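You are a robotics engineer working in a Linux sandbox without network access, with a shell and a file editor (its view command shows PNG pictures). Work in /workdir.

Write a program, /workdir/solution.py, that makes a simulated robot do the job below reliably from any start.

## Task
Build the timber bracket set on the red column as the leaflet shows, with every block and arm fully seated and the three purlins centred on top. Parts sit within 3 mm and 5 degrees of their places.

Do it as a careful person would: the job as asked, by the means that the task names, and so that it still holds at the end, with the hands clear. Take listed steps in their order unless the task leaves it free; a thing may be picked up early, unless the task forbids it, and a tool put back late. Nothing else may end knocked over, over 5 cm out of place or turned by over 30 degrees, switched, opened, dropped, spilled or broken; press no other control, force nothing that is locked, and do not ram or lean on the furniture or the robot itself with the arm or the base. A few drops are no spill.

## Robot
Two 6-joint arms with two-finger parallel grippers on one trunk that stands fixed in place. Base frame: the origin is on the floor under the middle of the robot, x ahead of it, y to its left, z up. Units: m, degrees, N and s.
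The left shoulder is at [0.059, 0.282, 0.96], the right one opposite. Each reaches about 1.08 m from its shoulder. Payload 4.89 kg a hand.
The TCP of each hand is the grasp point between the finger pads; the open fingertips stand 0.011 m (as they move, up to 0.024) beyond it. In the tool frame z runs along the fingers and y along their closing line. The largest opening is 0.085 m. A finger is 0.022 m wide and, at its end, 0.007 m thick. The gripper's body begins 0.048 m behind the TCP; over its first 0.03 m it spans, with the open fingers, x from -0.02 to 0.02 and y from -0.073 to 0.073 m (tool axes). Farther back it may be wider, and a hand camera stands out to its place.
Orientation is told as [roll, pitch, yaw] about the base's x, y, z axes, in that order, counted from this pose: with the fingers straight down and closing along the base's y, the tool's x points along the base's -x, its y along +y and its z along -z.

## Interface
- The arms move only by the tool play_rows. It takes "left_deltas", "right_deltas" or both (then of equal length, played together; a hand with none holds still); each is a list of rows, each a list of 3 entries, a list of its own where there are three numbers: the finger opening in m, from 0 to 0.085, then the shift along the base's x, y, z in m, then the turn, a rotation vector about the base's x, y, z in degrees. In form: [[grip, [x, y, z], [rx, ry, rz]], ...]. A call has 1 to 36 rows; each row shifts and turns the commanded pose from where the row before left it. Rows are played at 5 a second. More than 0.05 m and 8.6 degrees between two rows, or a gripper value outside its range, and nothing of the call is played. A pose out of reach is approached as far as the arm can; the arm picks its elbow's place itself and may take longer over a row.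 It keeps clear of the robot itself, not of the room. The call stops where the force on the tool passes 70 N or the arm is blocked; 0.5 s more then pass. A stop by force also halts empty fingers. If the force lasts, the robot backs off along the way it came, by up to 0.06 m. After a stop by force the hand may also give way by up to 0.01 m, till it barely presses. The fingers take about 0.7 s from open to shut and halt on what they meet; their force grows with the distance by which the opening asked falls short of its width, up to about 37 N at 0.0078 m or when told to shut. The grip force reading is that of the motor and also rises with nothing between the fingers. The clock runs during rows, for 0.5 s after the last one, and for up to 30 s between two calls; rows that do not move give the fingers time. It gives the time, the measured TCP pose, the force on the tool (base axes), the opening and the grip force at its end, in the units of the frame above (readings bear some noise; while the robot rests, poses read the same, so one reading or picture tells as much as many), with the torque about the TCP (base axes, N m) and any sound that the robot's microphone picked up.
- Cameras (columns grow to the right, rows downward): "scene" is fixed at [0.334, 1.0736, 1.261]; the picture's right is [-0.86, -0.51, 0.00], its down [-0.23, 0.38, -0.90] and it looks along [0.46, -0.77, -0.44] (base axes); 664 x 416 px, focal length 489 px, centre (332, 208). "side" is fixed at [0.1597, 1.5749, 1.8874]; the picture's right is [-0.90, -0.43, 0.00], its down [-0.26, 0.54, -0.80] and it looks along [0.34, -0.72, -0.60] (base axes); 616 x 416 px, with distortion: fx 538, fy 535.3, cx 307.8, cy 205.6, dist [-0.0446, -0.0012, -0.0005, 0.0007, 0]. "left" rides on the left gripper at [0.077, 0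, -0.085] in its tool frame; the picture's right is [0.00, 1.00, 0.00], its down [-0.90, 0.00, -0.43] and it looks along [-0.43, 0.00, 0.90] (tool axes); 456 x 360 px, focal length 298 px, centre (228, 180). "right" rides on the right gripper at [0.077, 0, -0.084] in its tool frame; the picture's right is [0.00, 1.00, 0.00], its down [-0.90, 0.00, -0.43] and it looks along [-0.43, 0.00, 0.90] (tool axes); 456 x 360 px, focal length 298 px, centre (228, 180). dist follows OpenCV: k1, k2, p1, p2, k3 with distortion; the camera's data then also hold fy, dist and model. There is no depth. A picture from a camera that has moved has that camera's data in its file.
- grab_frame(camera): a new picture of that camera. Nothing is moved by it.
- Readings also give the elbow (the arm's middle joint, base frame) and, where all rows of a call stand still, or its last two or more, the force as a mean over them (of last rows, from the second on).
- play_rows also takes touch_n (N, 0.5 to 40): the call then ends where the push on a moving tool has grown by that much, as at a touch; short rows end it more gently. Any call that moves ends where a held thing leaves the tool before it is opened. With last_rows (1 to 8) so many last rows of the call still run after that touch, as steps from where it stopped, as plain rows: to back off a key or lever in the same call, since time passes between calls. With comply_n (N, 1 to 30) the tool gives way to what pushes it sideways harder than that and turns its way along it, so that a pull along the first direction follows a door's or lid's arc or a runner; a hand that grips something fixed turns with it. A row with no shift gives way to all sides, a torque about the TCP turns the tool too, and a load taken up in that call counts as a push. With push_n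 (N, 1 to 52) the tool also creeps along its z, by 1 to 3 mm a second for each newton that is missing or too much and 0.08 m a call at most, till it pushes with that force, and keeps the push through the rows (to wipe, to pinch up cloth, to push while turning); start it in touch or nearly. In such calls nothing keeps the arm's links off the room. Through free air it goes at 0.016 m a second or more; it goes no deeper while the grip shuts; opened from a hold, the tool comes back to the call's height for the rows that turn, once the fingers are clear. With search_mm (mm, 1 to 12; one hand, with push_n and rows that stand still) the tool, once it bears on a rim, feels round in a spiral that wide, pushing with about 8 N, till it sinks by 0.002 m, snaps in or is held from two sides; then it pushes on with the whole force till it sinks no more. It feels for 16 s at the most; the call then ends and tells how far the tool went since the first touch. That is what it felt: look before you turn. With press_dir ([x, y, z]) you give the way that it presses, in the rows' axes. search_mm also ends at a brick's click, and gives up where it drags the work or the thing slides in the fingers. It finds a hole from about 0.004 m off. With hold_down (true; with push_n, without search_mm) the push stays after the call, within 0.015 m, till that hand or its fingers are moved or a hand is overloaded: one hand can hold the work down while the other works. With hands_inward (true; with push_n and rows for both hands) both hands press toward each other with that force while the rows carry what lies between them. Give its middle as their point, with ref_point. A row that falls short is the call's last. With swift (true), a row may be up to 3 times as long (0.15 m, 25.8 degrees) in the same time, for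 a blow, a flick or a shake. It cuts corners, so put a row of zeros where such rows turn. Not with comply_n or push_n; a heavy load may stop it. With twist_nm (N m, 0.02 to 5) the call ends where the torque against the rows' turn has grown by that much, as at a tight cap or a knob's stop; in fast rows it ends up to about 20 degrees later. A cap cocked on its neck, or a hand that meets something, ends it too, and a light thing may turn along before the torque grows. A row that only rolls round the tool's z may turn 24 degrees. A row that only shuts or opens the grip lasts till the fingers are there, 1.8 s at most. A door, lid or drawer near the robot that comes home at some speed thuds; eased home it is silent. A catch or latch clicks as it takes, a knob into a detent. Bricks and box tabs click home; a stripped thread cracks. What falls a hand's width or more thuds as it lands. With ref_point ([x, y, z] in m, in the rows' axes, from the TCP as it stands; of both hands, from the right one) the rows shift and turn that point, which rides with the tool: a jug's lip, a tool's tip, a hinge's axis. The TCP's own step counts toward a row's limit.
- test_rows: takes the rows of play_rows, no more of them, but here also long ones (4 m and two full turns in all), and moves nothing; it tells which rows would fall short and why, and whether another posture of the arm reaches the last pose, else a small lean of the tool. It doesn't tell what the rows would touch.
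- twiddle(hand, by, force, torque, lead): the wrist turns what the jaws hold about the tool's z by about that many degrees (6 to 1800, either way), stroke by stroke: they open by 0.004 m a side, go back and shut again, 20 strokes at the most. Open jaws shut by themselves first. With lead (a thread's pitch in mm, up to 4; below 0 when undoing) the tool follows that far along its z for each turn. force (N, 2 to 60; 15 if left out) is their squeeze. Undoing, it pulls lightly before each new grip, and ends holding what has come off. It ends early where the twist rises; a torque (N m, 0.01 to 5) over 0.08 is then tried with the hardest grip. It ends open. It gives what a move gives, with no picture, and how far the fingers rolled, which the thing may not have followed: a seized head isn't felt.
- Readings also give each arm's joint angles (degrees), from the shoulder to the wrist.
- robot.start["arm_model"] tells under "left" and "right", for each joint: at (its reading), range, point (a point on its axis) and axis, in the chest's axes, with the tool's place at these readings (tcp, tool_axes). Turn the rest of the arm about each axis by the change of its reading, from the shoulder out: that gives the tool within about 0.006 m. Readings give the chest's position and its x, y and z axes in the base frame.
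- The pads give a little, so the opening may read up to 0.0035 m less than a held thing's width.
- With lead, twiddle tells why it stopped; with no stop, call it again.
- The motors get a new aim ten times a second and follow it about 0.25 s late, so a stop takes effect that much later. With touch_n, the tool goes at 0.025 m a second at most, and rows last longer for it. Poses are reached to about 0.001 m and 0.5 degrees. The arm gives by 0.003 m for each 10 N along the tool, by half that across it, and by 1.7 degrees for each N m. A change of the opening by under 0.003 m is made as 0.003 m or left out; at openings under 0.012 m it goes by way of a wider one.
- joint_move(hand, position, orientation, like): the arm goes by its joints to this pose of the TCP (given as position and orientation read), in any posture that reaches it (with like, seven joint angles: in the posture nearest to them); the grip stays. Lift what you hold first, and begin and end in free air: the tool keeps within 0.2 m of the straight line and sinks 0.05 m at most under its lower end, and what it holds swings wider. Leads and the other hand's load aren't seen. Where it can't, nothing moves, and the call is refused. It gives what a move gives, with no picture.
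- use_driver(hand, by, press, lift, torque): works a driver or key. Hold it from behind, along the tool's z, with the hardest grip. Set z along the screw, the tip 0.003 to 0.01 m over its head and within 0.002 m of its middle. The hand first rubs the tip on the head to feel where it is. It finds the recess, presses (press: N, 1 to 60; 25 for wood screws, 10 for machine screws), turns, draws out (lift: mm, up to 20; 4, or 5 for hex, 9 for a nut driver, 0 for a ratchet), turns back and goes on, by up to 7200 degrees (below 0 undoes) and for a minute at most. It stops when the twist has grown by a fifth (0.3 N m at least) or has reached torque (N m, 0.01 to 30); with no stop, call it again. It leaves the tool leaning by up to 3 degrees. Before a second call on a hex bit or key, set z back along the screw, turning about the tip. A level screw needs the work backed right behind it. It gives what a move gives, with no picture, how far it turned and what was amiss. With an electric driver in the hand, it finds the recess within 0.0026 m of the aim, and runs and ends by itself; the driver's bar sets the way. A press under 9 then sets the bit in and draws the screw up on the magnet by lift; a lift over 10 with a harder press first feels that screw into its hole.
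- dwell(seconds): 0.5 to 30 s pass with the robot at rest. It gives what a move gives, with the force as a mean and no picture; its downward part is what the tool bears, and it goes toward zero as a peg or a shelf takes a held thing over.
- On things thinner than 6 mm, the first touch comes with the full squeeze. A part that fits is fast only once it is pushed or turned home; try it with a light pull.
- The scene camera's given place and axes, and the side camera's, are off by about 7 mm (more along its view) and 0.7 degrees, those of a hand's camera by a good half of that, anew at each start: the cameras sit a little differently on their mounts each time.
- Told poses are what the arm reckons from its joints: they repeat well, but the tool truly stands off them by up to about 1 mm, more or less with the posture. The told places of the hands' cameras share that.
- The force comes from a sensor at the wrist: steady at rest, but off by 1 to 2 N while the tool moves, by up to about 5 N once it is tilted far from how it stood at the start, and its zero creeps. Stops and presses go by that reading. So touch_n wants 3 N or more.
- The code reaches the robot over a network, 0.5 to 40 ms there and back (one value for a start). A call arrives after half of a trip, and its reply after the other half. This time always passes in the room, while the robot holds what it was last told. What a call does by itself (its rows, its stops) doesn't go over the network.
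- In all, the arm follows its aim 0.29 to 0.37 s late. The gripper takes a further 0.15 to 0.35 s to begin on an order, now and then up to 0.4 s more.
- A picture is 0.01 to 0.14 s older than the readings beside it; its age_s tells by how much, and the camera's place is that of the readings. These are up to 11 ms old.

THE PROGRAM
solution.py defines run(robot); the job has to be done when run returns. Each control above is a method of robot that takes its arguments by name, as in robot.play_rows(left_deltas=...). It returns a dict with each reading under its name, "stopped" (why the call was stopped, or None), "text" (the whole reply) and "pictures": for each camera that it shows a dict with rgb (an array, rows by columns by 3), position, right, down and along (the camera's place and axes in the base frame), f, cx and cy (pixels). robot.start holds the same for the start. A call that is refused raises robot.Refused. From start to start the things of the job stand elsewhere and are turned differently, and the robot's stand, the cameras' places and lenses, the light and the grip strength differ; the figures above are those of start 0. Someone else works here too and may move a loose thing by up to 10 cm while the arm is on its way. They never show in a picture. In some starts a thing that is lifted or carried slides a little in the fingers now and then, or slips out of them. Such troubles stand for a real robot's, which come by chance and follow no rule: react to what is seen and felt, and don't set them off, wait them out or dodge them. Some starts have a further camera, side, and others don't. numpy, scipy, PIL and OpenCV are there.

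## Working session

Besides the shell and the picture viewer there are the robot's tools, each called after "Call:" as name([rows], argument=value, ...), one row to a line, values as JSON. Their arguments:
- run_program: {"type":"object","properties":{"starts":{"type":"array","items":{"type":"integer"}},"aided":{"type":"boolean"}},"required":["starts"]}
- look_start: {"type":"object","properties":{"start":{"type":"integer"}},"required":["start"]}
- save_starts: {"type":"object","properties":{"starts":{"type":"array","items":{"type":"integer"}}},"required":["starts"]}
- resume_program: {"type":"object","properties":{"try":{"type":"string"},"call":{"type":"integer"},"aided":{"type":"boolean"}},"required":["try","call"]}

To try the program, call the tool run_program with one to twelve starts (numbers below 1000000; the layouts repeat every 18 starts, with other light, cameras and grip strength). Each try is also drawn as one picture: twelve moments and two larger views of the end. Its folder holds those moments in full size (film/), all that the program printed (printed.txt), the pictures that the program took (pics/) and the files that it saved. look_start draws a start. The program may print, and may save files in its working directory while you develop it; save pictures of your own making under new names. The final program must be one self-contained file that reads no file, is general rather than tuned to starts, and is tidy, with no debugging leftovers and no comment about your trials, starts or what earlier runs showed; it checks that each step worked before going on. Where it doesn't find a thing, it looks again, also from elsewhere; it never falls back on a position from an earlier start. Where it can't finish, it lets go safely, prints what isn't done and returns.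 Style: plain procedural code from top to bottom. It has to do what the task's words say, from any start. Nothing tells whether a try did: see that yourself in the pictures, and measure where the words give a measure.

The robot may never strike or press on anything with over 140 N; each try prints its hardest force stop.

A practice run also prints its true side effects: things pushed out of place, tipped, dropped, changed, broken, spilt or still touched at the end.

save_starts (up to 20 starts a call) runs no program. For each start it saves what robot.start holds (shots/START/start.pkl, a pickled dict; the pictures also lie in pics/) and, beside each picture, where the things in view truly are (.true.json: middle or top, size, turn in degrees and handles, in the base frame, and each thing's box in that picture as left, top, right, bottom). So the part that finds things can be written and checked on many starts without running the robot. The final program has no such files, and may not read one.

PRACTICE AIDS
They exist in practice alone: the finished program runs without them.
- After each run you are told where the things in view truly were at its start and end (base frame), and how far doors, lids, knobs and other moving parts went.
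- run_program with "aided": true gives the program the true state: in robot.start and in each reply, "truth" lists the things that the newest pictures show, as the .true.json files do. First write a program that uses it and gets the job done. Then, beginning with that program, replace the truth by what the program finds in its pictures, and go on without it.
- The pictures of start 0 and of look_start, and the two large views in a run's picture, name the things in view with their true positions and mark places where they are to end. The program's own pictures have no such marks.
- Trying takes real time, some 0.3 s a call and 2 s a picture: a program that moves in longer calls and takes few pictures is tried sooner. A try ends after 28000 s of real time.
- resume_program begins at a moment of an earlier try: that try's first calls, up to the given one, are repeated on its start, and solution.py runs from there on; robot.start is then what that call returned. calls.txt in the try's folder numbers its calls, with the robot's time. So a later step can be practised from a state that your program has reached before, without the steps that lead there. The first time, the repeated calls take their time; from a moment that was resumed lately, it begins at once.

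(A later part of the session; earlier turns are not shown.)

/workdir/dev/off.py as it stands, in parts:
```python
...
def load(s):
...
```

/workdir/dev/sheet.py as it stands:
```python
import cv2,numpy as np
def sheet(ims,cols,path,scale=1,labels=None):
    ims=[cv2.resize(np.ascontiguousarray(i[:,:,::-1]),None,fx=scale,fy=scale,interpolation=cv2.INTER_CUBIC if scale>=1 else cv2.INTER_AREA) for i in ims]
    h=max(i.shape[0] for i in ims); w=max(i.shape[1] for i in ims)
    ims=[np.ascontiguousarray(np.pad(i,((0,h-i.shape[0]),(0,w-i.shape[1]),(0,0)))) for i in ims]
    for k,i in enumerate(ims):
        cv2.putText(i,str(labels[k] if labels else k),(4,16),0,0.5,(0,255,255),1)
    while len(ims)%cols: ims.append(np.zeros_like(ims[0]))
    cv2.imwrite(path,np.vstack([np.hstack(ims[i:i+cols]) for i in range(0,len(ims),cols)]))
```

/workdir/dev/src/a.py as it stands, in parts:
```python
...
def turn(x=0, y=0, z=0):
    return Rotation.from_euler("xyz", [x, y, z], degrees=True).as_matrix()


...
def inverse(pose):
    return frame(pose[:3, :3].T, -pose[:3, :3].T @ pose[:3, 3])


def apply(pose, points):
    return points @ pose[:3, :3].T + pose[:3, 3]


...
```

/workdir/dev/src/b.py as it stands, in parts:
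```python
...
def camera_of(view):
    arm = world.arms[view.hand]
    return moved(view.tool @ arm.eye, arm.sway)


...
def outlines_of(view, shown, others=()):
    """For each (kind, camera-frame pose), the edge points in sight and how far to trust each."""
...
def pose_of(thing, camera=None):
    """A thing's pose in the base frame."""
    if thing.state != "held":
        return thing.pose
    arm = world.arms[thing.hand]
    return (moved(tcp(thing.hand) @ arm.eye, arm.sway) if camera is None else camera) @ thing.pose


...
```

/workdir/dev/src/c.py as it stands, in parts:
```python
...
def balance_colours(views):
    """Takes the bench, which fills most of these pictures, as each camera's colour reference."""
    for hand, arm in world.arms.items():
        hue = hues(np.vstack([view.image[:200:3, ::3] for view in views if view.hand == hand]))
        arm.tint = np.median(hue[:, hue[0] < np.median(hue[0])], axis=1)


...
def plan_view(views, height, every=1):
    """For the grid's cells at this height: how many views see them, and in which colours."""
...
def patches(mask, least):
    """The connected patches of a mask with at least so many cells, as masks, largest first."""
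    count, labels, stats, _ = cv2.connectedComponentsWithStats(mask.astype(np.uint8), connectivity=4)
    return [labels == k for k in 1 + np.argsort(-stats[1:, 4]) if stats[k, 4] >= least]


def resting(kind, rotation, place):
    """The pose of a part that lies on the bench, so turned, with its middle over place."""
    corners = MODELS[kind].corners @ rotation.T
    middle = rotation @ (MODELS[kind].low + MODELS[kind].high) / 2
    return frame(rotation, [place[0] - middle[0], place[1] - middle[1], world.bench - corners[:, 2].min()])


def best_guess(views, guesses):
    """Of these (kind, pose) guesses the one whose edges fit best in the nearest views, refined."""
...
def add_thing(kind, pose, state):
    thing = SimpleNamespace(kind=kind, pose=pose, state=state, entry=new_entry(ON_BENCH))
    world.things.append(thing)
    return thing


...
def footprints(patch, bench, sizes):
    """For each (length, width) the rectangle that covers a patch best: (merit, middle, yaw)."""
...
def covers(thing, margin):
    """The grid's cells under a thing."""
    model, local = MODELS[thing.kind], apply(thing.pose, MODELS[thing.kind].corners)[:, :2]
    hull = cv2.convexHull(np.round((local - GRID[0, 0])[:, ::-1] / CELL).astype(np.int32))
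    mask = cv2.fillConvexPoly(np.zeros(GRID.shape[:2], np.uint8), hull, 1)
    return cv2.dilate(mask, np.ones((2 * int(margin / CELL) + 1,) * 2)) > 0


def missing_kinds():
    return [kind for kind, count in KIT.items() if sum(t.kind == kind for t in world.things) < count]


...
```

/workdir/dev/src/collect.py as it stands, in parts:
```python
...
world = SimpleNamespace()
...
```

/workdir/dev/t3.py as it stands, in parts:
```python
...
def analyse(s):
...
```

```bash
cd /workdir/dev && cat src/c.py && cat off.py t3.py
```

```text
# ---------------------------------------------------------------- finding the parts

CELL = 2.5
GRID = np.stack(np.meshgrid(np.arange(450, 1300, CELL), np.arange(-700, 1050, CELL), indexing="ij"), -1)
KIT = {"cap block": 1, "bearing block": 8, "cross slotted block": 2, "short arm": 3, "crossing arm": 1,
       "long arm": 1, "beam": 1, "short purlin": 2, "long purlin": 1}


def hues(image):
    red, green, blue = np.moveaxis(np.log(image + 4), -1, 0)
    return np.stack([red - green, blue - green])


def balance_colours(views):
    """Takes the bench, which fills most of these pictures, as each camera's colour reference."""
    for hand, arm in world.arms.items():
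        hue = hues(np.vstack([view.image[:200:3, ::3] for view in views if view.hand == hand]))
        arm.tint = np.median(hue[:, hue[0] < np.median(hue[0])], axis=1)


def colours(view):
    """Per pixel: whether it is in plain sight, and shows bench, wood, red paint or orange wood."""
    if not hasattr(view, "colours"):
        rays = np.stack(np.meshgrid(*(np.arange(0, n, 4) + 1.5 for n in view.size)), -1)
        points = 999 * np.dstack([(rays - view.centre) / view.f, np.ones(rays.shape[:2])]).reshape(-1, 3)
        tall = [(t.kind, inverse(camera_of(view)) @ t.pose) for t in world.things if t.state in ("fixed", "built")]
        covered = hidden(view, points, blockers_in(view, tall)).reshape(rays.shape[:2])
        clear = cv2.resize(cv2.dilate(covered.astype(np.uint8), np.ones((3, 3))), tuple(view.size)) == 0
        red, blue = hues(view.image) - world.arms[view.hand].tint[:, None, None]
        bench = (red < 0.17) & (red + blue < 0.19)
        wood = ~bench & (red - blue > 0.21)
        classes = [clear, bench, wood, (red > 0.68) & (blue > -0.08), (red > 0.66) & (blue < -0.08)]
        view.colours = (np.dstack(classes) & clear[..., None]).astype(np.uint8)
    return view.colours


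def plan_view(views, height, every=1):
    """For the grid's cells at this height: how many views see them, and in which colours."""
    cells = GRID[::every, ::every]
    points, total = np.dstack([cells, np.full(cells.shape[:2], height)]), 0
    for view in views:
        spots = pixels(view, apply(inverse(camera_of(view)), points)).astype(np.float32)
        total = total + cv2.remap(colours(view), spots, None, cv2.INTER_NEAREST)
    bench, wood, paint, orange = np.moveaxis(total[..., 1:] / np.maximum(total[..., :1], 1), -1, 0)
    return SimpleNamespace(seen=total[..., 0], bench=bench, wood=wood, paint=paint, orange=orange)


def patches(mask, least):
    """The connected patches of a mask with at least so many cells, as masks, largest first."""
    count, labels, stats, _ = cv2.connectedComponentsWithStats(mask.astype(np.uint8), connectivity=4)
    return [labels == k for k in 1 + np.argsort(-stats[1:, 4]) if stats[k, 4] >= least]


def resting(kind, rotation, place):
    """The pose of a part that lies on the bench, so turned, with its middle over place."""
    corners = MODELS[kind].corners @ rotation.T
    middle = rotation @ (MODELS[kind].low + MODELS[kind].high) / 2
    return frame(rotation, [place[0] - middle[0], place[1] - middle[1], world.bench - corners[:, 2].min()])


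def best_guess(views, guesses):
    """Of these (kind, pose) guesses the one whose edges fit best in the nearest views, refined."""
    place = np.mean([pose[:3, 3] for _, pose in guesses], axis=0)
    standing = [t for t in world.things if t.state != "held" and np.linalg.norm(t.pose[:3, 3] - place) < 250]
    kind, pose = guesses[0]

    def sight(view, kind, pose):
        local = inverse(camera_of(view))
        return outlines_of(view, [(kind, local @ pose)], [(t.kind, local @ t.pose) for t in standing])[0]

    views = [v for v in views if np.linalg.norm(camera_of(v)[:2, 3] - place[:2]) < 330]
    views = sorted(views, key=lambda view: -sight(view, kind, pose).span.sum())[:3]
    ranked = []
    for kind, pose in guesses:
        seen = [(view, outline) for view in views if (outline := sight(view, kind, pose)).span.sum() > 15]
        if seen:
            ranked.append((np.mean([best_shift(view, outline, 7)[1] for view, outline in seen]), kind, pose, seen))
    results = []
    for _, kind, pose, seen in sorted(ranked, key=lambda entry: -entry[0])[:6]:
        fits = [fit(view, camera_of(view), outline, pose, spread_of(4, 4, 0, 0, 0, 5)) for view, outline in seen]
        sizes = [found.size for found in fits]
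        support = np.average([found.support for found in fits], weights=sizes)
        results.append(SimpleNamespace(kind=kind, support=support, merit=(support - 0.45) * np.sqrt(sum(sizes)),
                                       pose=moved(pose, np.average([f.change for f in fits], axis=0, weights=sizes))))
    return max(results, key=lambda result: result.merit, default=None)


def add_thing(kind, pose, state):
    thing = SimpleNamespace(kind=kind, pose=pose, state=state, entry=new_entry(ON_BENCH))
    world.things.append(thing)
    return thing


def find_column(views):
    """Finds the bench's height, at which the views agree most on the wood, and the red column."""
    heights = np.arange(600, 900, 8)
    agreed = np.array([((top := plan_view(views, z, 4)).wood * (top.seen - 1.0) > 0.9 * top.seen - 0.85).sum()
                       for z in heights])
    near = np.abs(heights - heights[agreed.argmax()]) <= 16
    world.bench = np.average(heights[near], weights=agreed[near] - agreed[near].min()) - 11
    top = plan_view(views, world.bench + 40)
    for patch in patches((top.paint > 0.5) & (top.seen > 1), 100)[:3]:
        place = GRID[patch].mean(0)
        found = best_guess(views, [("column", resting("column", turn(z=yaw), place)) for yaw in range(-45, 45, 5)])
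        if found and found.support > 0.4:
            return add_thing("column", found.pose, "fixed")
    raise Trouble("the red column was not found")


def footprints(patch, bench, sizes):
    """For each (length, width) the rectangle that covers a patch best: (merit, middle, yaw)."""
    cells = np.argwhere(patch)
    middle, size = (cells.min(0) + cells.max(0)) / 2, int(np.linalg.norm(np.ptp(cells, axis=0))) + 12
    layers, best = np.dstack([patch, bench]).astype(np.float32), {}
    for yaw in np.arange(0, 180, 1.5 if size > 45 else 7.5):
        axes = turn(z=yaw)[:2, :2]
        corner = middle - axes @ [size / 2, size / 2]
        square = cv2.warpAffine(layers, np.c_[axes, corner][::-1], (size, size), flags=cv2.WARP_INVERSE_MAP | 1)
        for length, width in sizes:
            span = np.round([length / CELL, width / CELL]).astype(int)
            inner, outer = (cv2.boxFilter(square, -1, tuple(span + grow), normalize=False,
                                          borderType=cv2.BORDER_CONSTANT) for grow in (0, 8))
            ring = (span + 8).prod() - span.prod()
            merit = 3 * inner[..., 0] - 2 * span.prod() - 0.3 * (outer - inner)[..., 0]
            merit[outer[..., 1] < 0.25 * ring] = 0
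            at = np.array(np.unravel_index(merit.argmax(), merit.shape))[::-1] - (1 - span % 2) / 2
            if merit.max() > best.get((length, width), (0.3 * span.prod(),))[0]:
                best[length, width] = merit.max(), GRID[0, 0] + CELL * (corner + axes @ at), yaw
    return best


def covers(thing, margin):
    """The grid's cells under a thing."""
    model, local = MODELS[thing.kind], apply(thing.pose, MODELS[thing.kind].corners)[:, :2]
    hull = cv2.convexHull(np.round((local - GRID[0, 0])[:, ::-1] / CELL).astype(np.int32))
    mask = cv2.fillConvexPoly(np.zeros(GRID.shape[:2], np.uint8), hull, 1)
    return cv2.dilate(mask, np.ones((2 * int(margin / CELL) + 1,) * 2)) > 0


def missing_kinds():
    return [kind for kind, count in KIT.items() if sum(t.kind == kind for t in world.things) < count]


def find_parts(views, lies):
    """Adds the missing parts that lie on the bench in these views; lies are the ways they may lie."""
    top = plan_view(views, world.bench + 13)
    wood = (top.wood > 0.8) & (top.seen > 0)
    for thing in world.things:
        if thing.state == "loose":
            wood &= ~covers(thing, 2.5)
    waiting = [p for p in patches(cv2.morphologyEx(wood.astype(np.uint8), cv2.MORPH_OPEN, np.ones((3, 3))), 60)
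               if p.sum() < 5000]
    while waiting and missing_kinds():
        patch = waiting.pop(0)
        orange = top.orange[patch].mean() > 0.3
        options = [(kind, lie, tuple(np.ptp(MODELS[kind].corners @ lie.T, axis=0)[:2].round()))
                   for kind in missing_kinds() if orange == (kind == "cross slotted block") for lie in lies]
        covering = footprints(patch, top.bench, {size for _, _, size in options})
        guesses = []
        for kind, lie, size in options:
            if size in covering and covering[size][0] > 0.7 * max(c[0] for c in covering.values()):
                _, place, yaw = covering[size]
                yaws = (0, 180) if size[0] > 100 else range(0, 360, 15)
                symmetric = lie[2, 2] != 0 or len(yaws) < 0
                guesses += [(kind, resting(kind, turn(z=yaw + more) @ lie, place))
                            for more in yaws if more < 180 or not symmetric]
        found = best_guess(views, guesses) if guesses else None
        if found and found.support > 0.5:
            thing = add_thing(found.kind, found.pose, "loose")
            thing.sup = found.support
            waiting += patches(patch & ~covers(thing, 5), 60)
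import pickle,glob,json,time,sys
for f in 'abc': exec(compile(open(f'/workdir/dev/src/{f}.py').read(),f+'.py','exec'))
from sheet import sheet
np.set_printoptions(precision=2,suppress=True,linewidth=200)
def load(s):
    d=glob.glob(f'/workdir/runs/0[01][09]_start{s}')[0]
    log=pickle.load(open(d+'/log.pkl','rb'))
    begin(SimpleNamespace(start=pickle.load(open(f'/workdir/shots/{s}/start.pkl','rb'))))
    vs=[]
    for tag,hand,T,pic in log:
        world.reply={hand+'_position':T[:3,3]/1000,hand+'_orientation':Rotation.from_matrix(T[:3,:3]@DOWN).as_euler('xyz',degrees=True),hand+'_grip_width':.085}
        v=view_of(hand,pic); v.tag=tag; v.rgb=pic['rgb']; vs.append(v)
    return vs
from off import *
def truth(s):
    return json.load(open(f'/workdir/shots/{s}/pics/000_scene.true.json'))['things']
def analyse(s):
    t0=time.time(); allv=load(s); vs=[v for v in allv if v.tag=='survey']
    balance_colours(vs); world.column=find_column(vs); b0=world.bench; t1=time.time()
    for v in vs: del v.colours
    find_parts(vs,[np.eye(3)]); t2=time.time()
    z=[t.entry.start+2 for t in world.things]; world.doubt[np.ix_(z,z)]+=25
    miss=missing_kinds(); sups=[]
    for v in allv:
        fs=measure(v,lambda t:0); sups+=[f.support for f in fs]; learn([f for f in fs if f.support>.5])
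    world.bench=world.column.pose[2,3]
    err=[]
    for t in truth(s):
        c=np.array(t['centre'][:2])*1000; m=min(world.things,key=lambda x:np.linalg.norm(x.pose[:2,3]-c))
        ok=m.kind.split()[0] in t['name'].split() or m.kind in t['name']
        err.append([*(m.pose[:2,3]-c),wrap(yaw_of(m.pose)-t['yaw'],90 if m.kind[0]=='c' and 'block' in m.kind else 180)])
        if not ok or np.abs(err[-1]).max()>2.5: print('  BAD',t['name'],m.kind,np.array(err[-1]))
    print(s,'bench %.1f %.2f'%(b0,world.bench),'col',world.column.pose[:2,3],'%.2f'%yaw_of(world.column.pose),'miss',miss,'minsup %.2f'%min(t.sup for t in world.things[1:]),np.percentile(sups,[2,10,50]),'err',np.mean(err,0),np.std(err,0),'t %.1f %.1f %.1f'%(t1-t0,t2-t1,time.time()-t2),flush=True)
    return allv
if __name__=='__main__':
    for s in eval(sys.argv[1]): analyse(s)
```

```bash
cd /workdir/dev && cat src/collect.py; ls /workdir /workdir/runs /workdir/shots | head -80
```

```text
import pickle
import numpy as np
from scipy.spatial.transform import Rotation
from types import SimpleNamespace
DOWN = np.diag([-1.0, 1.0, -1.0])
SIDE = {"left": 1, "right": -1}
world = SimpleNamespace()
def frame(rotation=np.eye(3), place=(0, 0, 0)):
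    pose = np.eye(4); pose[:3, :3], pose[:3, 3] = rotation, place
    return pose
def turn(x=0, y=0, z=0):
    return Rotation.from_euler("xyz", [x, y, z], degrees=True).as_matrix()
def wrap(a): return (a + 180) % 360 - 180
def tcp(hand):
    return frame(turn(*world.reply[hand + "_orientation"]) @ DOWN, 1000 * np.array(world.reply[hand + "_position"]))
def posture(hand, pose):
    base = np.array([60, 420 * SIDE[hand], 960.])
    wrist = pose[:3, 3] - 242.1 * pose[:3, 2]
    d = wrist - base; rho = np.hypot(*d[:2])
    az = np.arctan2(d[1], d[0]) + SIDE[hand] * np.arcsin(133.3 / rho)
    n = np.array([-np.sin(az), np.cos(az), 0])
    ax = np.cross(pose[:3, 2], n); ax /= np.linalg.norm(ax)
    w1 = wrist - 99.7 * ax + SIDE[hand] * 133.3 * n
    twist = np.degrees(np.arctan2(-np.cross(ax, -pose[:3, 0]) @ pose[:3, 2], -ax @ pose[:3, 0]))
    return np.degrees(az), twist, np.linalg.norm(w1 - base)
def heading(hand, pose):
    az, tw, _ = posture(hand, pose)
    return az + tw + wrap(np.degrees(np.arctan2(-pose[0, 1], pose[1, 1])) - az - tw)
def leg(hand, a, b, step=48, ang=8):
    ya, yb = heading(hand, a), heading(hand, b)
    ra = turn(z=-ya) @ a[:3, :3]
    lean = Rotation.from_matrix(turn(z=-yb) @ b[:3, :3] @ ra.T).as_rotvec()
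    n = int(np.ceil(max(1, np.linalg.norm(b[:3, 3] - a[:3, 3]) / step, np.hypot(yb - ya, np.degrees(np.linalg.norm(lean))) / ang)))
    return [frame(turn(z=ya + t * (yb - ya)) @ Rotation.from_rotvec(t * lean).as_matrix() @ ra, a[:3, 3] + t * (b[:3, 3] - a[:3, 3])) for t in np.arange(1, n + 1) / n]
def go(hand, goal, grip=85):
    ps = [tcp(hand)] + leg(hand, tcp(hand), goal) + [goal] * 3
    rows = [[grip / 1000, ((b[:3, 3] - a[:3, 3]) / 1000).tolist(), Rotation.from_matrix(b[:3, :3] @ a[:3, :3].T).as_rotvec(degrees=True).tolist()] for a, b in zip(ps, ps[1:])]
    for i in range(0, len(rows), 36):
        world.reply = world.robot.play_rows(**{hand + "_deltas": rows[i:i + 36]})
def view_pose(hand, eye, twist, tilt):
    yaw = np.degrees(np.arctan2(eye[1] - 420 * SIDE[hand], eye[0] - 60)) + 10 * SIDE[hand] + twist
    r = turn(y=tilt, z=yaw) @ DOWN
    return frame(r, np.array(eye) - r @ [77, 0, -85])
def park(hand): go(hand, frame(turn(z=20 * SIDE[hand]) @ DOWN, (480, 480 * SIDE[hand], 1060)))
def run(robot):
    world.robot, world.reply = robot, robot.start
    log = []
    def snap(hand, tag):
        log.append((tag, hand, tcp(hand), robot.grab_frame(camera=hand)["pictures"][hand]))
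    park("right")
    for hand, ys, mid in (("left", (200, 390, 580, 770), (760, 330, 750)), ("right", (20, -170, -360), (740, -170, 750))):
        for x, y in [(700, y) for y in ys] + [(920, y) for y in ys[::-1]]:
            go(hand, view_pose(hand, (x, y, 1110), 160 * SIDE[hand], 25)); snap(hand, "survey")
        for twist, tilt in ((80, 10), (0, -15), (-80, 10)):
            p = view_pose(hand, mid, twist * SIDE[hand], tilt)
            p[:3, 3] -= 250 * p[:3, :3] @ [-.43, 0, .9]
            go(hand, p); snap(hand, "calib")
        park(hand)
    pickle.dump(log, open("log.pkl", "wb"))
/workdir:
dev
pics
runs
shots
solution.py
start0

/workdir/runs:
002_start3
003_start0
004_start0
005_start0
006_start0
007_start0
008_start0
009_start0
009_start1
009_start2
009_start3
010_start10
010_start11
010_start12
010_start13
010_start14
010_start15
010_start4
010_start5
010_start6
010_start7
010_start8
010_start9

/workdir/shots:
0
1
10
11
12
13
14
15
16
17
2
3
4
5
6
7
8
9
```

View /workdir/start0/pics/000_scene.png

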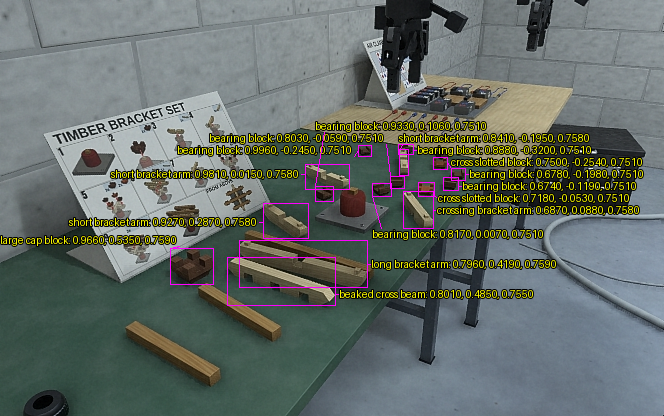

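```bash
cd /workdir/dev && cat > t4.py <<'E'
from off import *
s=int(sys.argv[1])
allv=load(s); vs=[v for v in allv if v.tag=='survey']
balance_colours(vs)
heights = np.arange(600, 900, 8)
agreed = np.array([((top := plan_view(vs, z, 4)).wood * (top.seen - 1.0) > 0.9 * top.seen - 0.85).sum() for z in heights])
print(dict(zip(heights.tolist(),agreed.tolist())))
agreed = np.array([(((top := plan_view(vs, z, 4)).wood>0.8) & (top.seen >1)).sum() for z in heights])
print(dict(zip(heights.tolist(),agreed.tolist())))
sheet([v.rgb for v in allv],5,'a.png',0.7,[v.hand+' '+v.tag for v in allv])
E
python3 t4.py 0
```

```text
{600: 1997, 608: 2122, 616: 2171, 624: 2247, 632: 2355, 640: 2431, 648: 2498, 656: 2621, 664: 2710, 672: 2777, 680: 2890, 688: 2961, 696: 3061, 704: 3172, 712: 3292, 720: 3467, 728: 3720, 736: 3974, 744: 4206, 752: 4350, 760: 4418, 768: 4429, 776: 4446, 784: 4527, 792: 4649, 800: 4820, 808: 5033, 816: 5291, 824: 5509, 832: 5750, 840: 5956, 848: 6201, 856: 6423, 864: 6661, 872: 6911, 880: 7129, 888: 7377, 896: 7623}
{600: 1257, 608: 1286, 616: 1243, 624: 1214, 632: 1221, 640: 1172, 648: 1134, 656: 1132, 664: 1099, 672: 1058, 680: 1059, 688: 1009, 696: 984, 704: 977, 712: 969, 720: 1025, 728: 1131, 736: 1239, 744: 1307, 752: 1292, 760: 1174, 768: 991, 776: 803, 784: 653, 792: 545, 800: 486, 808: 458, 816: 432, 824: 399, 832: 370, 840: 322, 848: 290, 856: 252, 864: 228, 872: 196, 880: 161, 888: 129, 896: 80}
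```

```bash
cd /workdir/dev && cat > t4.py <<'E'
from off import *
for s in range(0,16,1):
    allv=load(s); vs=[v for v in allv if v.tag=='survey']
    balance_colours(vs)
    heights = np.arange(640, 860, 8)
    ag=[]
    for z in heights:
        top=plan_view(vs,z,4); m=(top.seen>1)
        ag.append(((top.wood>0.8)&m).sum()/max(1,((top.wood>0)&m&(top.bench>0)).sum()))
    ag=np.array(ag)
    near = np.abs(heights - heights[ag.argmax()]) <= 16
    print(s,heights[ag.argmax()],np.average(heights[near], weights=ag[near] - ag[near].min()).round(1),ag[::2].round(2))
E
python3 t4.py 0
```

```text
0 752 749.7 [0.34 0.35 0.36 0.4  0.48 0.7  1.72 4.02 1.2  0.5  0.3  0.29 0.28 0.24]
1 752 754.0 [0.11 0.12 0.12 0.13 0.17 0.27 0.72 2.1  0.88 0.38 0.21 0.22 0.27 0.18]
2 744 747.7 [0.15 0.14 0.16 0.19 0.26 0.49 1.42 2.26 0.76 0.33 0.19 0.2  0.23 0.2 ]
3 752 755.3 [0.37 0.39 0.39 0.44 0.52 0.64 1.25 3.29 1.85 0.8  0.39 0.31 0.27 0.25]
4 752 751.2 [0.14 0.15 0.16 0.17 0.22 0.39 1.15 2.76 0.99 0.37 0.19 0.13 0.17 0.18]
5 752 754.8 [0.16 0.15 0.16 0.18 0.21 0.31 0.78 2.49 1.19 0.4  0.19 0.14 0.16 0.15]
6 752 750.2 [0.1  0.1  0.12 0.13 0.17 0.33 1.   2.25 0.76 0.29 0.16 0.14 0.15 0.18]
7 760 756.6 [0.14 0.15 0.16 0.17 0.2  0.28 0.64 1.66 1.12 0.45 0.19 0.12 0.18 0.22]
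8 752 752.0 [0.08 0.07 0.08 0.1  0.17 0.33 0.98 2.73 0.97 0.32 0.16 0.14 0.14 0.12]
9 760 759.8 [0.1  0.11 0.1  0.12 0.14 0.21 0.49 1.83 1.61 0.48 0.2  0.15 0.14 0.17]
10 752 751.9 [0.1  0.11 0.11 0.13 0.17 0.33 0.86 1.71 0.86 0.33 0.18 0.13 0.11 0.11]
11 752 750.0 [0.06 0.06 0.07 0.09 0.12 0.28 0.94 2.21 0.72 0.28 0.16 0.12 0.17 0.2 ]
12 752 750.5 [0.1  0.11 0.12 0.14 0.18 0.32 1.   2.54 0.85 0.32 0.17 0.12 0.15 0.15]
13 760 756.6 [0.14 0.15 0.15 0.17 0.21 0.31 0.73 2.31 1.42 0.46 0.22 0.13 0.13 0.16]
14 752 753.4 [0.11 0.1  0.1  0.11 0.15 0.3  0.71 2.59 1.02 0.36 0.23 0.24 0.25 0.17]
15 752 755.9 [0.04 0.04 0.04 0.05 0.07 0.16 0.55 1.89 1.03 0.27 0.12 0.09 0.13 0.12]
```

```bash
cd /workdir/dev && python3 - <<'E'
s=open('src/c.py').read()
old=s[s.index('    heights = np.arange(600, 900, 8)'):s.index('    top = plan_view(views, world.bench + 40)')]
new='''    heights, agreed = np.arange(640, 860, 8), []
    for height in heights:
        top = plan_view(views, height, 4)
        agreed.append(((top.wood > 0.8) & (top.seen > 1)).sum() / (1 + ((top.wood > 0) & (top.bench > 0)).sum()))
    near, agreed = np.abs(heights - heights[np.argmax(agreed)]) <= 16, np.array(agreed)
    world.bench = np.average(heights[near], weights=agreed[near] - agreed[near].min()) - 13
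'''
open('src/c.py','w').write(s.replace(old,new))
E
python3 t3.py "range(0,16,3)"
```

```text
  BAD crossing bracket arm cross slotted block [  30.3  -141.16  -23.86]
  BAD short bracket arm crossing arm [-0.16 -1.   -0.15]
0 bench 736.7 739.53 col [820.   159.51] 0.00 miss [] minsup 0.59 [0.72 0.86 0.96] err [ 1.66 -9.22 -1.67] [ 7.4  34.07  5.73] t 1.0 2.9 1.1
  BAD crossing bracket arm short arm [-0.69 -0.31  0.19]
  BAD bearing block cross slotted block [  14.47 -122.41  -19.1 ]
  BAD short bracket arm bearing block [ -18.61 -144.94   -3.45]
  BAD bearing block bearing block [ 22.83 -88.89 -12.38]
3 bench 742.3 739.82 col [769.83 159.72] 0.00 miss [] minsup 0.57 [0.42 0.74 0.93] err [  1.02 -22.    -2.16] [ 8.15 47.53  5.34] t 1.5 3.5 1.1
  BAD short bracket arm column [  85.99 -102.07  -31.01]
  BAD beaked cross beam short purlin [-19.97  50.58  -2.36]
  BAD bearing block bearing block [  4.12 -11.18  -2.12]
6 bench 737.2 739.82 col [769.99  59.93] -0.01 miss ['short arm'] minsup 0.64 [0.49 0.84 0.96] err [ 4.51 -3.88 -2.21] [21.63 28.35  7.47] t 1.4 3.6 1.3
  BAD crossing bracket arm bearing block [-69.71 -76.1   56.13]
  BAD beaked cross beam short purlin [13.79  3.61  0.34]
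9 bench 746.8 740.57 col [769.82  59.7 ] -0.14 miss [] minsup 0.63 [0.35 0.62 0.97] err [-3.61 -4.98  3.49] [17.4  18.39 13.59] t 1.3 3.5 1.3
  BAD crossing bracket arm bearing block [  54.03 -133.91   -8.59]
  BAD beaked cross beam crossing arm [31.58 -3.65 -0.49]
12 bench 737.5 739.86 col [769.21  59.78] -0.02 miss [] minsup 0.58 [0.58 0.8  0.96] err [ 4.77 -8.84 -0.47] [14.92 32.3   2.13] t 1.4 3.4 1.2
  BAD crossing bracket arm long purlin [-74.37  86.5   34.9 ]
15 bench 742.9 739.16 col [769.69 -39.7 ] 0.04 miss [] minsup 0.58 [0.4  0.74 0.92] err [-4.65  5.88  2.21] [18.   20.82  8.45] t 1.4 4.3 1.2
```

```bash
cd /workdir/dev && python3 -c "
import json
t=json.load(open('/workdir/shots/0/pics/000_scene.true.json'))
print(t.keys())
for x in t['things']: print(x)
" | cut -c1-260; cat >> off.py <<'E'
def draw(view,things=None,scale=2,held=True):
    im=cv2.resize(np.clip(view.image,0,255).astype(np.uint8),None,fx=scale,fy=scale,interpolation=cv2.INTER_CUBIC)
    cam=camera_of(view)
    things=world.things if things is None else things
    shown=[(t.kind,inverse(cam)@pose_of(t,cam)) for t in things]
    for o in outlines_of(view,shown):
        for p in o.spots[::2]:
            x,y=np.round((p+.5)*scale-.5).astype(int); im[y,x]=(0,255,255)
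    return im
def plan_pic(vs):
    top=plan_view(vs,world.bench+13)
    im=(np.dstack([top.wood,top.bench*.4+top.wood*.6,top.orange])*255).astype(np.uint8)
    im=cv2.resize(im,None,fx=2,fy=2,interpolation=cv2.INTER_NEAREST)
    for t in world.things:
        c=apply(t.pose,MODELS[t.kind].corners)[:,:2]
        h=cv2.convexHull(np.round(((c-GRID[0,0])[:,::-1]/CELL+.25)*2).astype(np.int32))
        cv2.polylines(im,[h],True,(255,0,0),1)
        cv2.putText(im,t.kind[:7]+' %.2f'%getattr(t,'sup',0),tuple(h[0,0].tolist()),0,.35,(255,255,255),1)
    return im
E
cat > t5.py <<'E'
from t3 import *
ims=[]
for s in eval(sys.argv[1]):
    vs=analyse(s); ims.append(plan_pic([v for v in vs if v.tag=='survey'])[60:560])
from PIL import Image
Image.fromarray(np.vstack(ims)).save('a.png')
E
python3 t5.py "(0,3,6)"
```

```text
dict_keys(['time_s', 'things'])
{'name': 'large cap block', 'centre': [0.966, 0.535, 0.759], 'size': [0.056, 0.056, 0.039], 'yaw': 172.0, 'tilt': 0, 'foot_top_z': [0.74, 0.779], 'box': [170, 248, 213, 284]}
{'name': 'short bracket arm', 'centre': [0.927, 0.287, 0.758], 'size': [0.154, 0.02, 0.037], 'yaw': 158.0, 'tilt': 0, 'foot_top_z': [0.74, 0.777], 'box': [263, 203, 308, 238]}
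{'name': 'crossing bracket arm', 'centre': [0.687, 0.088, 0.758], 'size': [0.154, 0.02, 0.037], 'yaw': 131.0, 'tilt': 0, 'foot_top_z': [0.74, 0.777], 'box': [403, 191, 433, 228]}
{'name': 'cross slotted block', 'centre': [0.75, -0.254, 0.751], 'size': [0.038, 0.038, 0.023], 'yaw': 112.0, 'tilt': 0, 'foot_top_z': [0.74, 0.763], 'box': [433, 157, 447, 169]}
{'name': 'cross slotted block', 'centre': [0.718, -0.053, 0.751], 'size': [0.038, 0.038, 0.023], 'yaw': -73.0, 'tilt': 0, 'foot_top_z': [0.74, 0.763], 'box': [418, 182, 434, 196]}
{'name': 'bearing block', 'centre': [0.674, -0.119, 0.751], 'size': [0.034, 0.034, 0.023], 'yaw': -169.0, 'tilt': 0, 'foot_top_z': [0.74, 0.763], 'box': [443, 177, 458, 190]}
{'name': 'bearing block', 'centre': [0.996, -0.245, 0.751], 'size': [0.034, 0.034, 0.023], 'yaw': 137.0, 'tilt': 0, 'foot_top_z': [0.74, 0.763], 'box': [358, 145, 371, 156]}
{'name': 'long bracket arm', 'centre': [0.796, 0.419, 0.759], 'size': [0.27, 0.02, 0.037], 'yaw': 5.0, 'tilt': 0, 'foot_top_z': [0.74, 0.777], 'box': [239, 240, 367, 287]}
{'name': 'short bracket arm', 'centre': [0.981, 0.015, 0.758], 'size': [0.154, 0.02, 0.037], 'yaw': -16.0, 'tilt': 0, 'foot_top_z': [0.74, 0.777], 'box': [305, 164, 349, 189]}
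{'name': 'short bracket arm', 'centre': [0.841, -0.195, 0.758], 'size': [0.154, 0.02, 0.037], 'yaw': 115.0, 'tilt': 0, 'foot_top_z': [0.74, 0.777], 'box': [399, 149, 408, 175]}
{'name': 'beaked cross beam', 'centre': [0.801, 0.485, 0.755], 'size': [0.23, 0.02, 0.03], 'yaw': 1.0, 'tilt': 0, 'foot_top_z': [0.74, 0.77], 'box': [227, 257, 335, 305]}
{'name': 'bearing block', 'centre': [0.678, -0.198, 0.751], 'size': [0.034, 0.034, 0.023], 'yaw': 111.0, 'tilt': 0, 'foot_top_z': [0.74, 0.763], 'box': [451, 168, 465, 180]}
{'name': 'bearing block', 'centre': [0.803, -0.059, 0.751], 'size': [0.034, 0.034, 0.023], 'yaw': 31.0, 'tilt': 0, 'foot_top_z': [0.74, 0.763], 'box': [390, 176, 404, 188]}
{'name': 'bearing block', 'centre': [0.817, 0.007, 0.751], 'size': [0.034, 0.034, 0.023], 'yaw': -120.0, 'tilt': 0, 'foot_top_z': [0.74, 0.763], 'box': [372, 183, 391, 196]}
{'name': 'bearing block', 'centre': [0.933, 0.106, 0.751], 'size': [0.034, 0.034, 0.023], 'yaw': 163.0, 'tilt': 0, 'foot_top_z': [0.74, 0.763], 'box': [315, 186, 333, 201]}
{'name': 'bearing block', 'centre': [0.888, -0.32, 0.751], 'size': [0.034, 0.034, 0.023], 'yaw': -128.0, 'tilt': 0, 'foot_top_z': [0.74, 0.763], 'box': [398, 144, 413, 154]}
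  BAD crossing bracket arm cross slotted block [  30.3  -141.16  -23.86]
  BAD short bracket arm crossing arm [-0.16 -1.   -0.15]
0 bench 736.7 739.53 col [820.   159.51] 0.00 miss [] minsup 0.59 [0.72 0.86 0.96] err [ 1.66 -9.22 -1.67] [ 7.4  34.07  5.73] t 1.5 4.0 1.2
  BAD crossing bracket arm short arm [-0.69 -0.31  0.19]
  BAD bearing block cross slotted block [  14.47 -122.41  -19.1 ]
  BAD short bracket arm bearing block [ -18.61 -144.94   -3.45]
  BAD bearing block bearing block [ 22.83 -88.89 -12.38]
3 bench 742.3 739.82 col [769.83 159.72] 0.00 miss [] minsup 0.57 [0.42 0.74 0.93] err [  1.02 -22.    -2.16] [ 8.15 47.53  5.34] t 1.6 3.2 0.8
  BAD short bracket arm column [  85.99 -102.07  -31.01]
  BAD beaked cross beam short purlin [-19.97  50.58  -2.36]
  BAD bearing block bearing block [  4.12 -11.18  -2.12]
6 bench 737.2 739.82 col [769.99  59.93] -0.01 miss ['short arm'] minsup 0.64 [0.49 0.84 0.96] err [ 4.51 -3.88 -2.21] [21.63 28.35  7.47] t 1.0 3.0 1.1
```

View /workdir/dev/a.png

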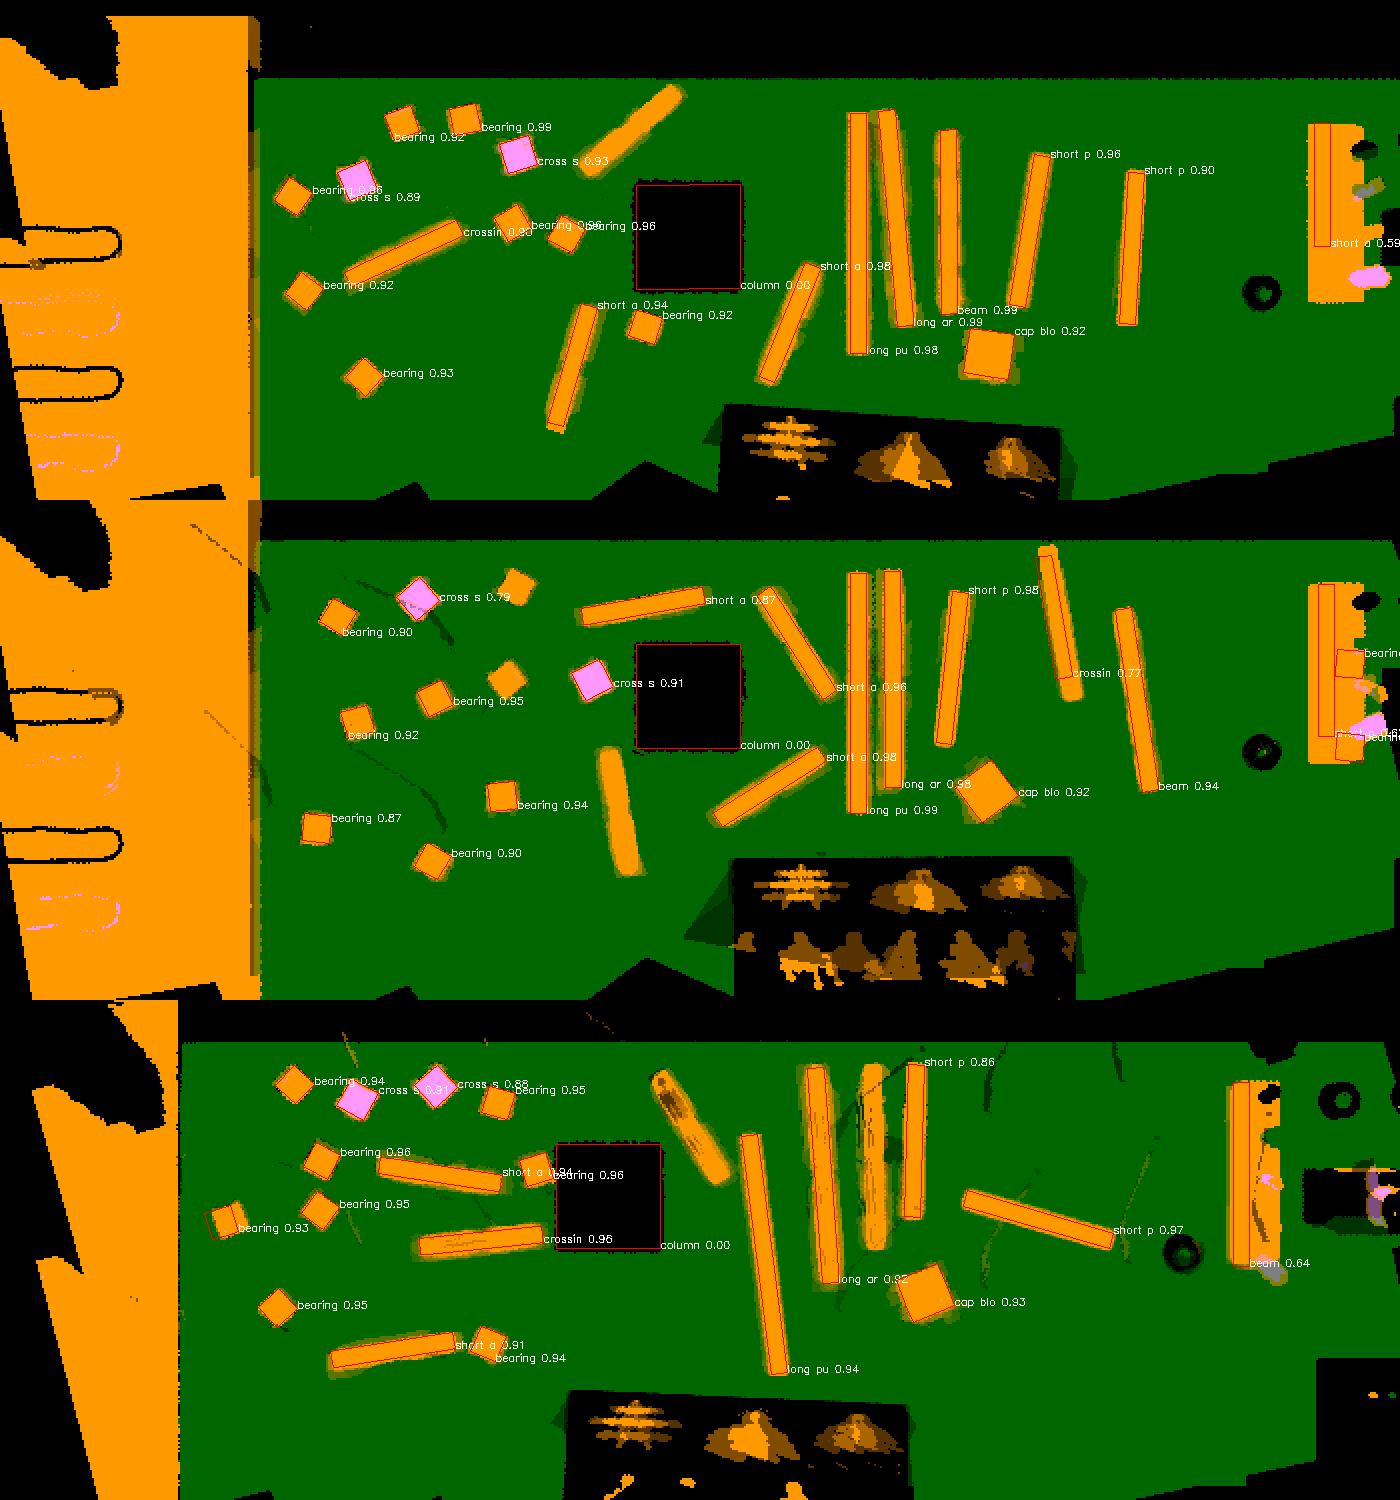

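```bash
cd /workdir/dev && python3 - <<'E'
s=open('src/c.py').read()
old=s[s.index('def find_parts(views, lies):'):]
new='''def identify(views, top, patch, lies):
    """The missing part that explains a patch of wood best, or None."""
    orange = top.orange[patch].mean() > 0.3
    options = [(kind, lie, tuple(np.ptp(MODELS[kind].corners @ lie.T, axis=0)[:2].round()))
               for kind in missing_kinds() if orange == (kind == "cross slotted block") for lie in lies]
    covering, guesses = footprints(patch, top.bench, {size for _, _, size in options}), []
    for kind, lie, size in options:
        if size in covering and covering[size][0] > 0.7 * max(c[0] for c in covering.values()):
            _, place, yaw = covering[size]
            yaws = range(0, 180 if lie[2, 2] > 0.9 else 360, 180 if size[0] > 100 else 15)
            guesses += [(kind, resting(kind, turn(z=yaw + more) @ lie, place)) for more in yaws]
    return best_guess(views, guesses) if guesses else None


def find_parts(views, lies):
    """Adds the missing parts that lie on the bench in these views; lies are the ways they may lie."""
    top = plan_view(views, world.bench + 13)
    wood = (top.wood > 0.8) & (top.seen > 0)
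    for thing in world.things:
        if thing.state == "loose":
            wood &= ~covers(thing, 5)
    wood = cv2.morphologyEx(wood.astype(np.uint8), cv2.MORPH_OPEN, np.ones((3, 3)))
    waiting, named = [patch for patch in patches(wood, 60) if patch.sum() < 5000], []
    while missing_kinds():
        waiting += [patch for patch, found in named if found.kind not in missing_kinds()]
        named = [(patch, found) for patch, found in named if found.kind in missing_kinds()]
        named += [(patch, found) for patch in waiting if (found := identify(views, top, patch, lies))]
        named.sort(key=lambda entry: entry[1].support)
        if not named or named[-1][1].support < 0.68:
            return
        patch, found = named.pop()
        waiting = patches(patch & ~covers(add_thing(found.kind, found.pose, "loose"), 5), 60)
        world.things[-1].sup = found.support
'''
open('src/c.py','w').write(s.replace(old,new))
E
python3 t3.py "range(0,16,2)" > o1.txt & cd /workdir/dev; python3 t3.py "range(1,16,2)" > o2.txt; wait; cat o1.txt o2.txt
```

```text
0 bench 736.7 739.46 col [819.94 159.47] 0.01 miss [] minsup 0.89 [0.78 0.88 0.96] err [-0.28 -0.43 -0.21] [0.3  0.36 0.22] t 1.6 4.5 2.6
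  BAD crossing bracket arm crossing arm [  3.39 -10.85  -0.02]
  BAD bearing block bearing block [ 63.9   48.06 -75.86]
2 bench 734.7 738.31 col [769.86  59.91] 0.01 miss ['bearing block', 'short purlin'] minsup 0.76 [0.72 0.82 0.93] err [ 4.45  2.08 -4.77] [15.37 12.15 18.36] t 1.5 4.3 4.2
4 bench 738.2 739.59 col [819.87 109.4 ] 0.08 miss [] minsup 0.91 [0.75 0.86 0.97] err [-0.16 -0.27 -0.07] [0.32 0.4  0.4 ] t 1.5 4.9 3.4
  BAD short bracket arm column [  85.96 -102.13  -31.11]
  BAD beaked cross beam short purlin [-19.98  50.49  -2.35]
  BAD bearing block bearing block [  4.18 -10.96  -2.09]
6 bench 737.2 739.81 col [769.96  59.87] -0.11 miss ['short arm', 'beam'] minsup 0.86 [0.62 0.86 0.95] err [ 4.51 -3.78 -2.21] [21.62 28.36  7.5 ] t 1.4 4.5 2.2
8 bench 739.0 739.56 col [769.72  10.26] -0.05 miss [] minsup 0.79 [0.74 0.82 0.93] err [ 0.05  0.15 -0.08] [0.36 0.29 0.31] t 1.7 4.9 3.5
  BAD bearing block column [140.52  38.68 -11.03]
  BAD bearing block column [ 33.52 109.68  67.97]
10 bench 738.9 739.73 col [769.52  60.68] -0.03 miss ['bearing block', 'long purlin'] minsup 0.69 [0.62 0.88 0.96] err [10.57  9.47  3.48] [34.54 27.5  16.86] t 1.6 4.6 3.2
12 bench 737.5 739.97 col [769.24  59.7 ] -0.03 miss [] minsup 0.88 [0.8  0.87 0.97] err [-0.69 -0.32  0.06] [0.37 0.29 0.35] t 1.8 4.7 2.9
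  BAD bearing block bearing block [ 1.25 -5.92  0.89]
14 bench 740.4 739.73 col [819.75  10.03] -0.04 miss [] minsup 0.83 [0.61 0.81 0.93] err [-0.16 -0.21 -0.06] [0.5  1.49 0.39] t 1.7 5.0 2.6
1 bench 741.0 739.26 col [819.9  10.4] -0.00 miss [] minsup 0.87 [0.77 0.89 0.97] err [-0.11  0.43  0.01] [0.21 0.26 0.25] t 1.5 4.7 2.8
  BAD bearing block cross slotted block [  14.45 -122.45  -19.1 ]
  BAD bearing block bearing block [ 22.81 -88.94 -12.38]
3 bench 742.3 739.91 col [769.86 159.73] 0.01 miss ['bearing block'] minsup 0.79 [0.74 0.84 0.94] err [  2.15 -12.95  -1.98] [ 6.41 35.55  5.35] t 1.5 4.0 4.0
5 bench 741.8 738.78 col [821.36 110.39] 0.00 miss [] minsup 0.79 [0.46 0.76 0.96] err [1.18 0.39 0.04] [0.49 0.64 0.27] t 1.8 4.6 2.8
  BAD bearing block bearing block [   8.87 -118.88  -16.97]
  BAD bearing block cross slotted block [ -20.96 -115.18   23.32]
7 bench 743.6 740.27 col [769.68 109.52] 0.03 miss ['bearing block'] minsup 0.78 [0.79 0.87 0.95] err [ -0.83 -15.2    0.5 ] [ 5.64 38.5   7.2 ] t 1.7 4.4 2.4
  BAD crossing bracket arm short arm [-0.65 -0.46 -0.35]
  BAD short bracket arm crossing arm [-0.01 -0.23  0.17]
9 bench 746.8 740.42 col [769.87  59.64] -0.11 miss [] minsup 0.84 [0.61 0.88 0.97] err [-0.08 -0.49 -0.02] [0.34 0.34 0.28] t 1.7 5.0 3.7
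11 bench 737.0 739.31 col [769.83   9.44] -0.12 miss [] minsup 0.86 [0.79 0.83 0.94] err [-0.15 -0.37 -0.23] [0.48 0.27 0.28] t 1.7 6.2 2.7
13 bench 743.6 740.14 col [819.68 109.28] -0.03 miss [] minsup 0.84 [0.81 0.88 0.95] err [-0.46 -0.47 -0.11] [0.35 0.36 0.26] t 1.5 5.1 3.0
15 bench 742.9 739.45 col [769.6  -39.71] 0.03 miss [] minsup 0.80 [0.75 0.84 0.94] err [-0.11  0.45  0.02] [0.22 0.36 0.42] t 1.8 6.7 0.9
```

```bash
cd /workdir/dev && cat > t5.py <<'E'
from t3 import *
ims=[]
for s in eval(sys.argv[1]):
    vs=analyse(s); ims.append(plan_pic([v for v in vs if v.tag=='survey'])[80:500,150:1300])
from PIL import Image
Image.fromarray(np.vstack(ims)).save('a.png')
E
python3 t5.py "(2,7,10,3)" | grep -v BAD
```

```text
2 bench 734.7 738.31 col [769.86  59.91] 0.01 miss ['bearing block', 'short purlin'] minsup 0.76 [0.72 0.82 0.93] err [ 4.45  2.08 -4.77] [15.37 12.15 18.36] t 1.1 3.4 0.9
7 bench 743.6 740.27 col [769.68 109.52] 0.03 miss ['bearing block'] minsup 0.78 [0.79 0.87 0.95] err [ -0.83 -15.2    0.5 ] [ 5.64 38.5   7.2 ] t 1.2 3.3 1.0
10 bench 738.9 739.73 col [769.52  60.68] -0.03 miss ['bearing block', 'long purlin'] minsup 0.69 [0.62 0.88 0.96] err [10.57  9.47  3.48] [34.54 27.5  16.86] t 1.1 3.6 0.9
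3 bench 742.3 739.91 col [769.86 159.73] 0.01 miss ['bearing block'] minsup 0.79 [0.74 0.84 0.94] err [  2.15 -12.95  -1.98] [ 6.41 35.55  5.35] t 1.1 3.7 0.9
```

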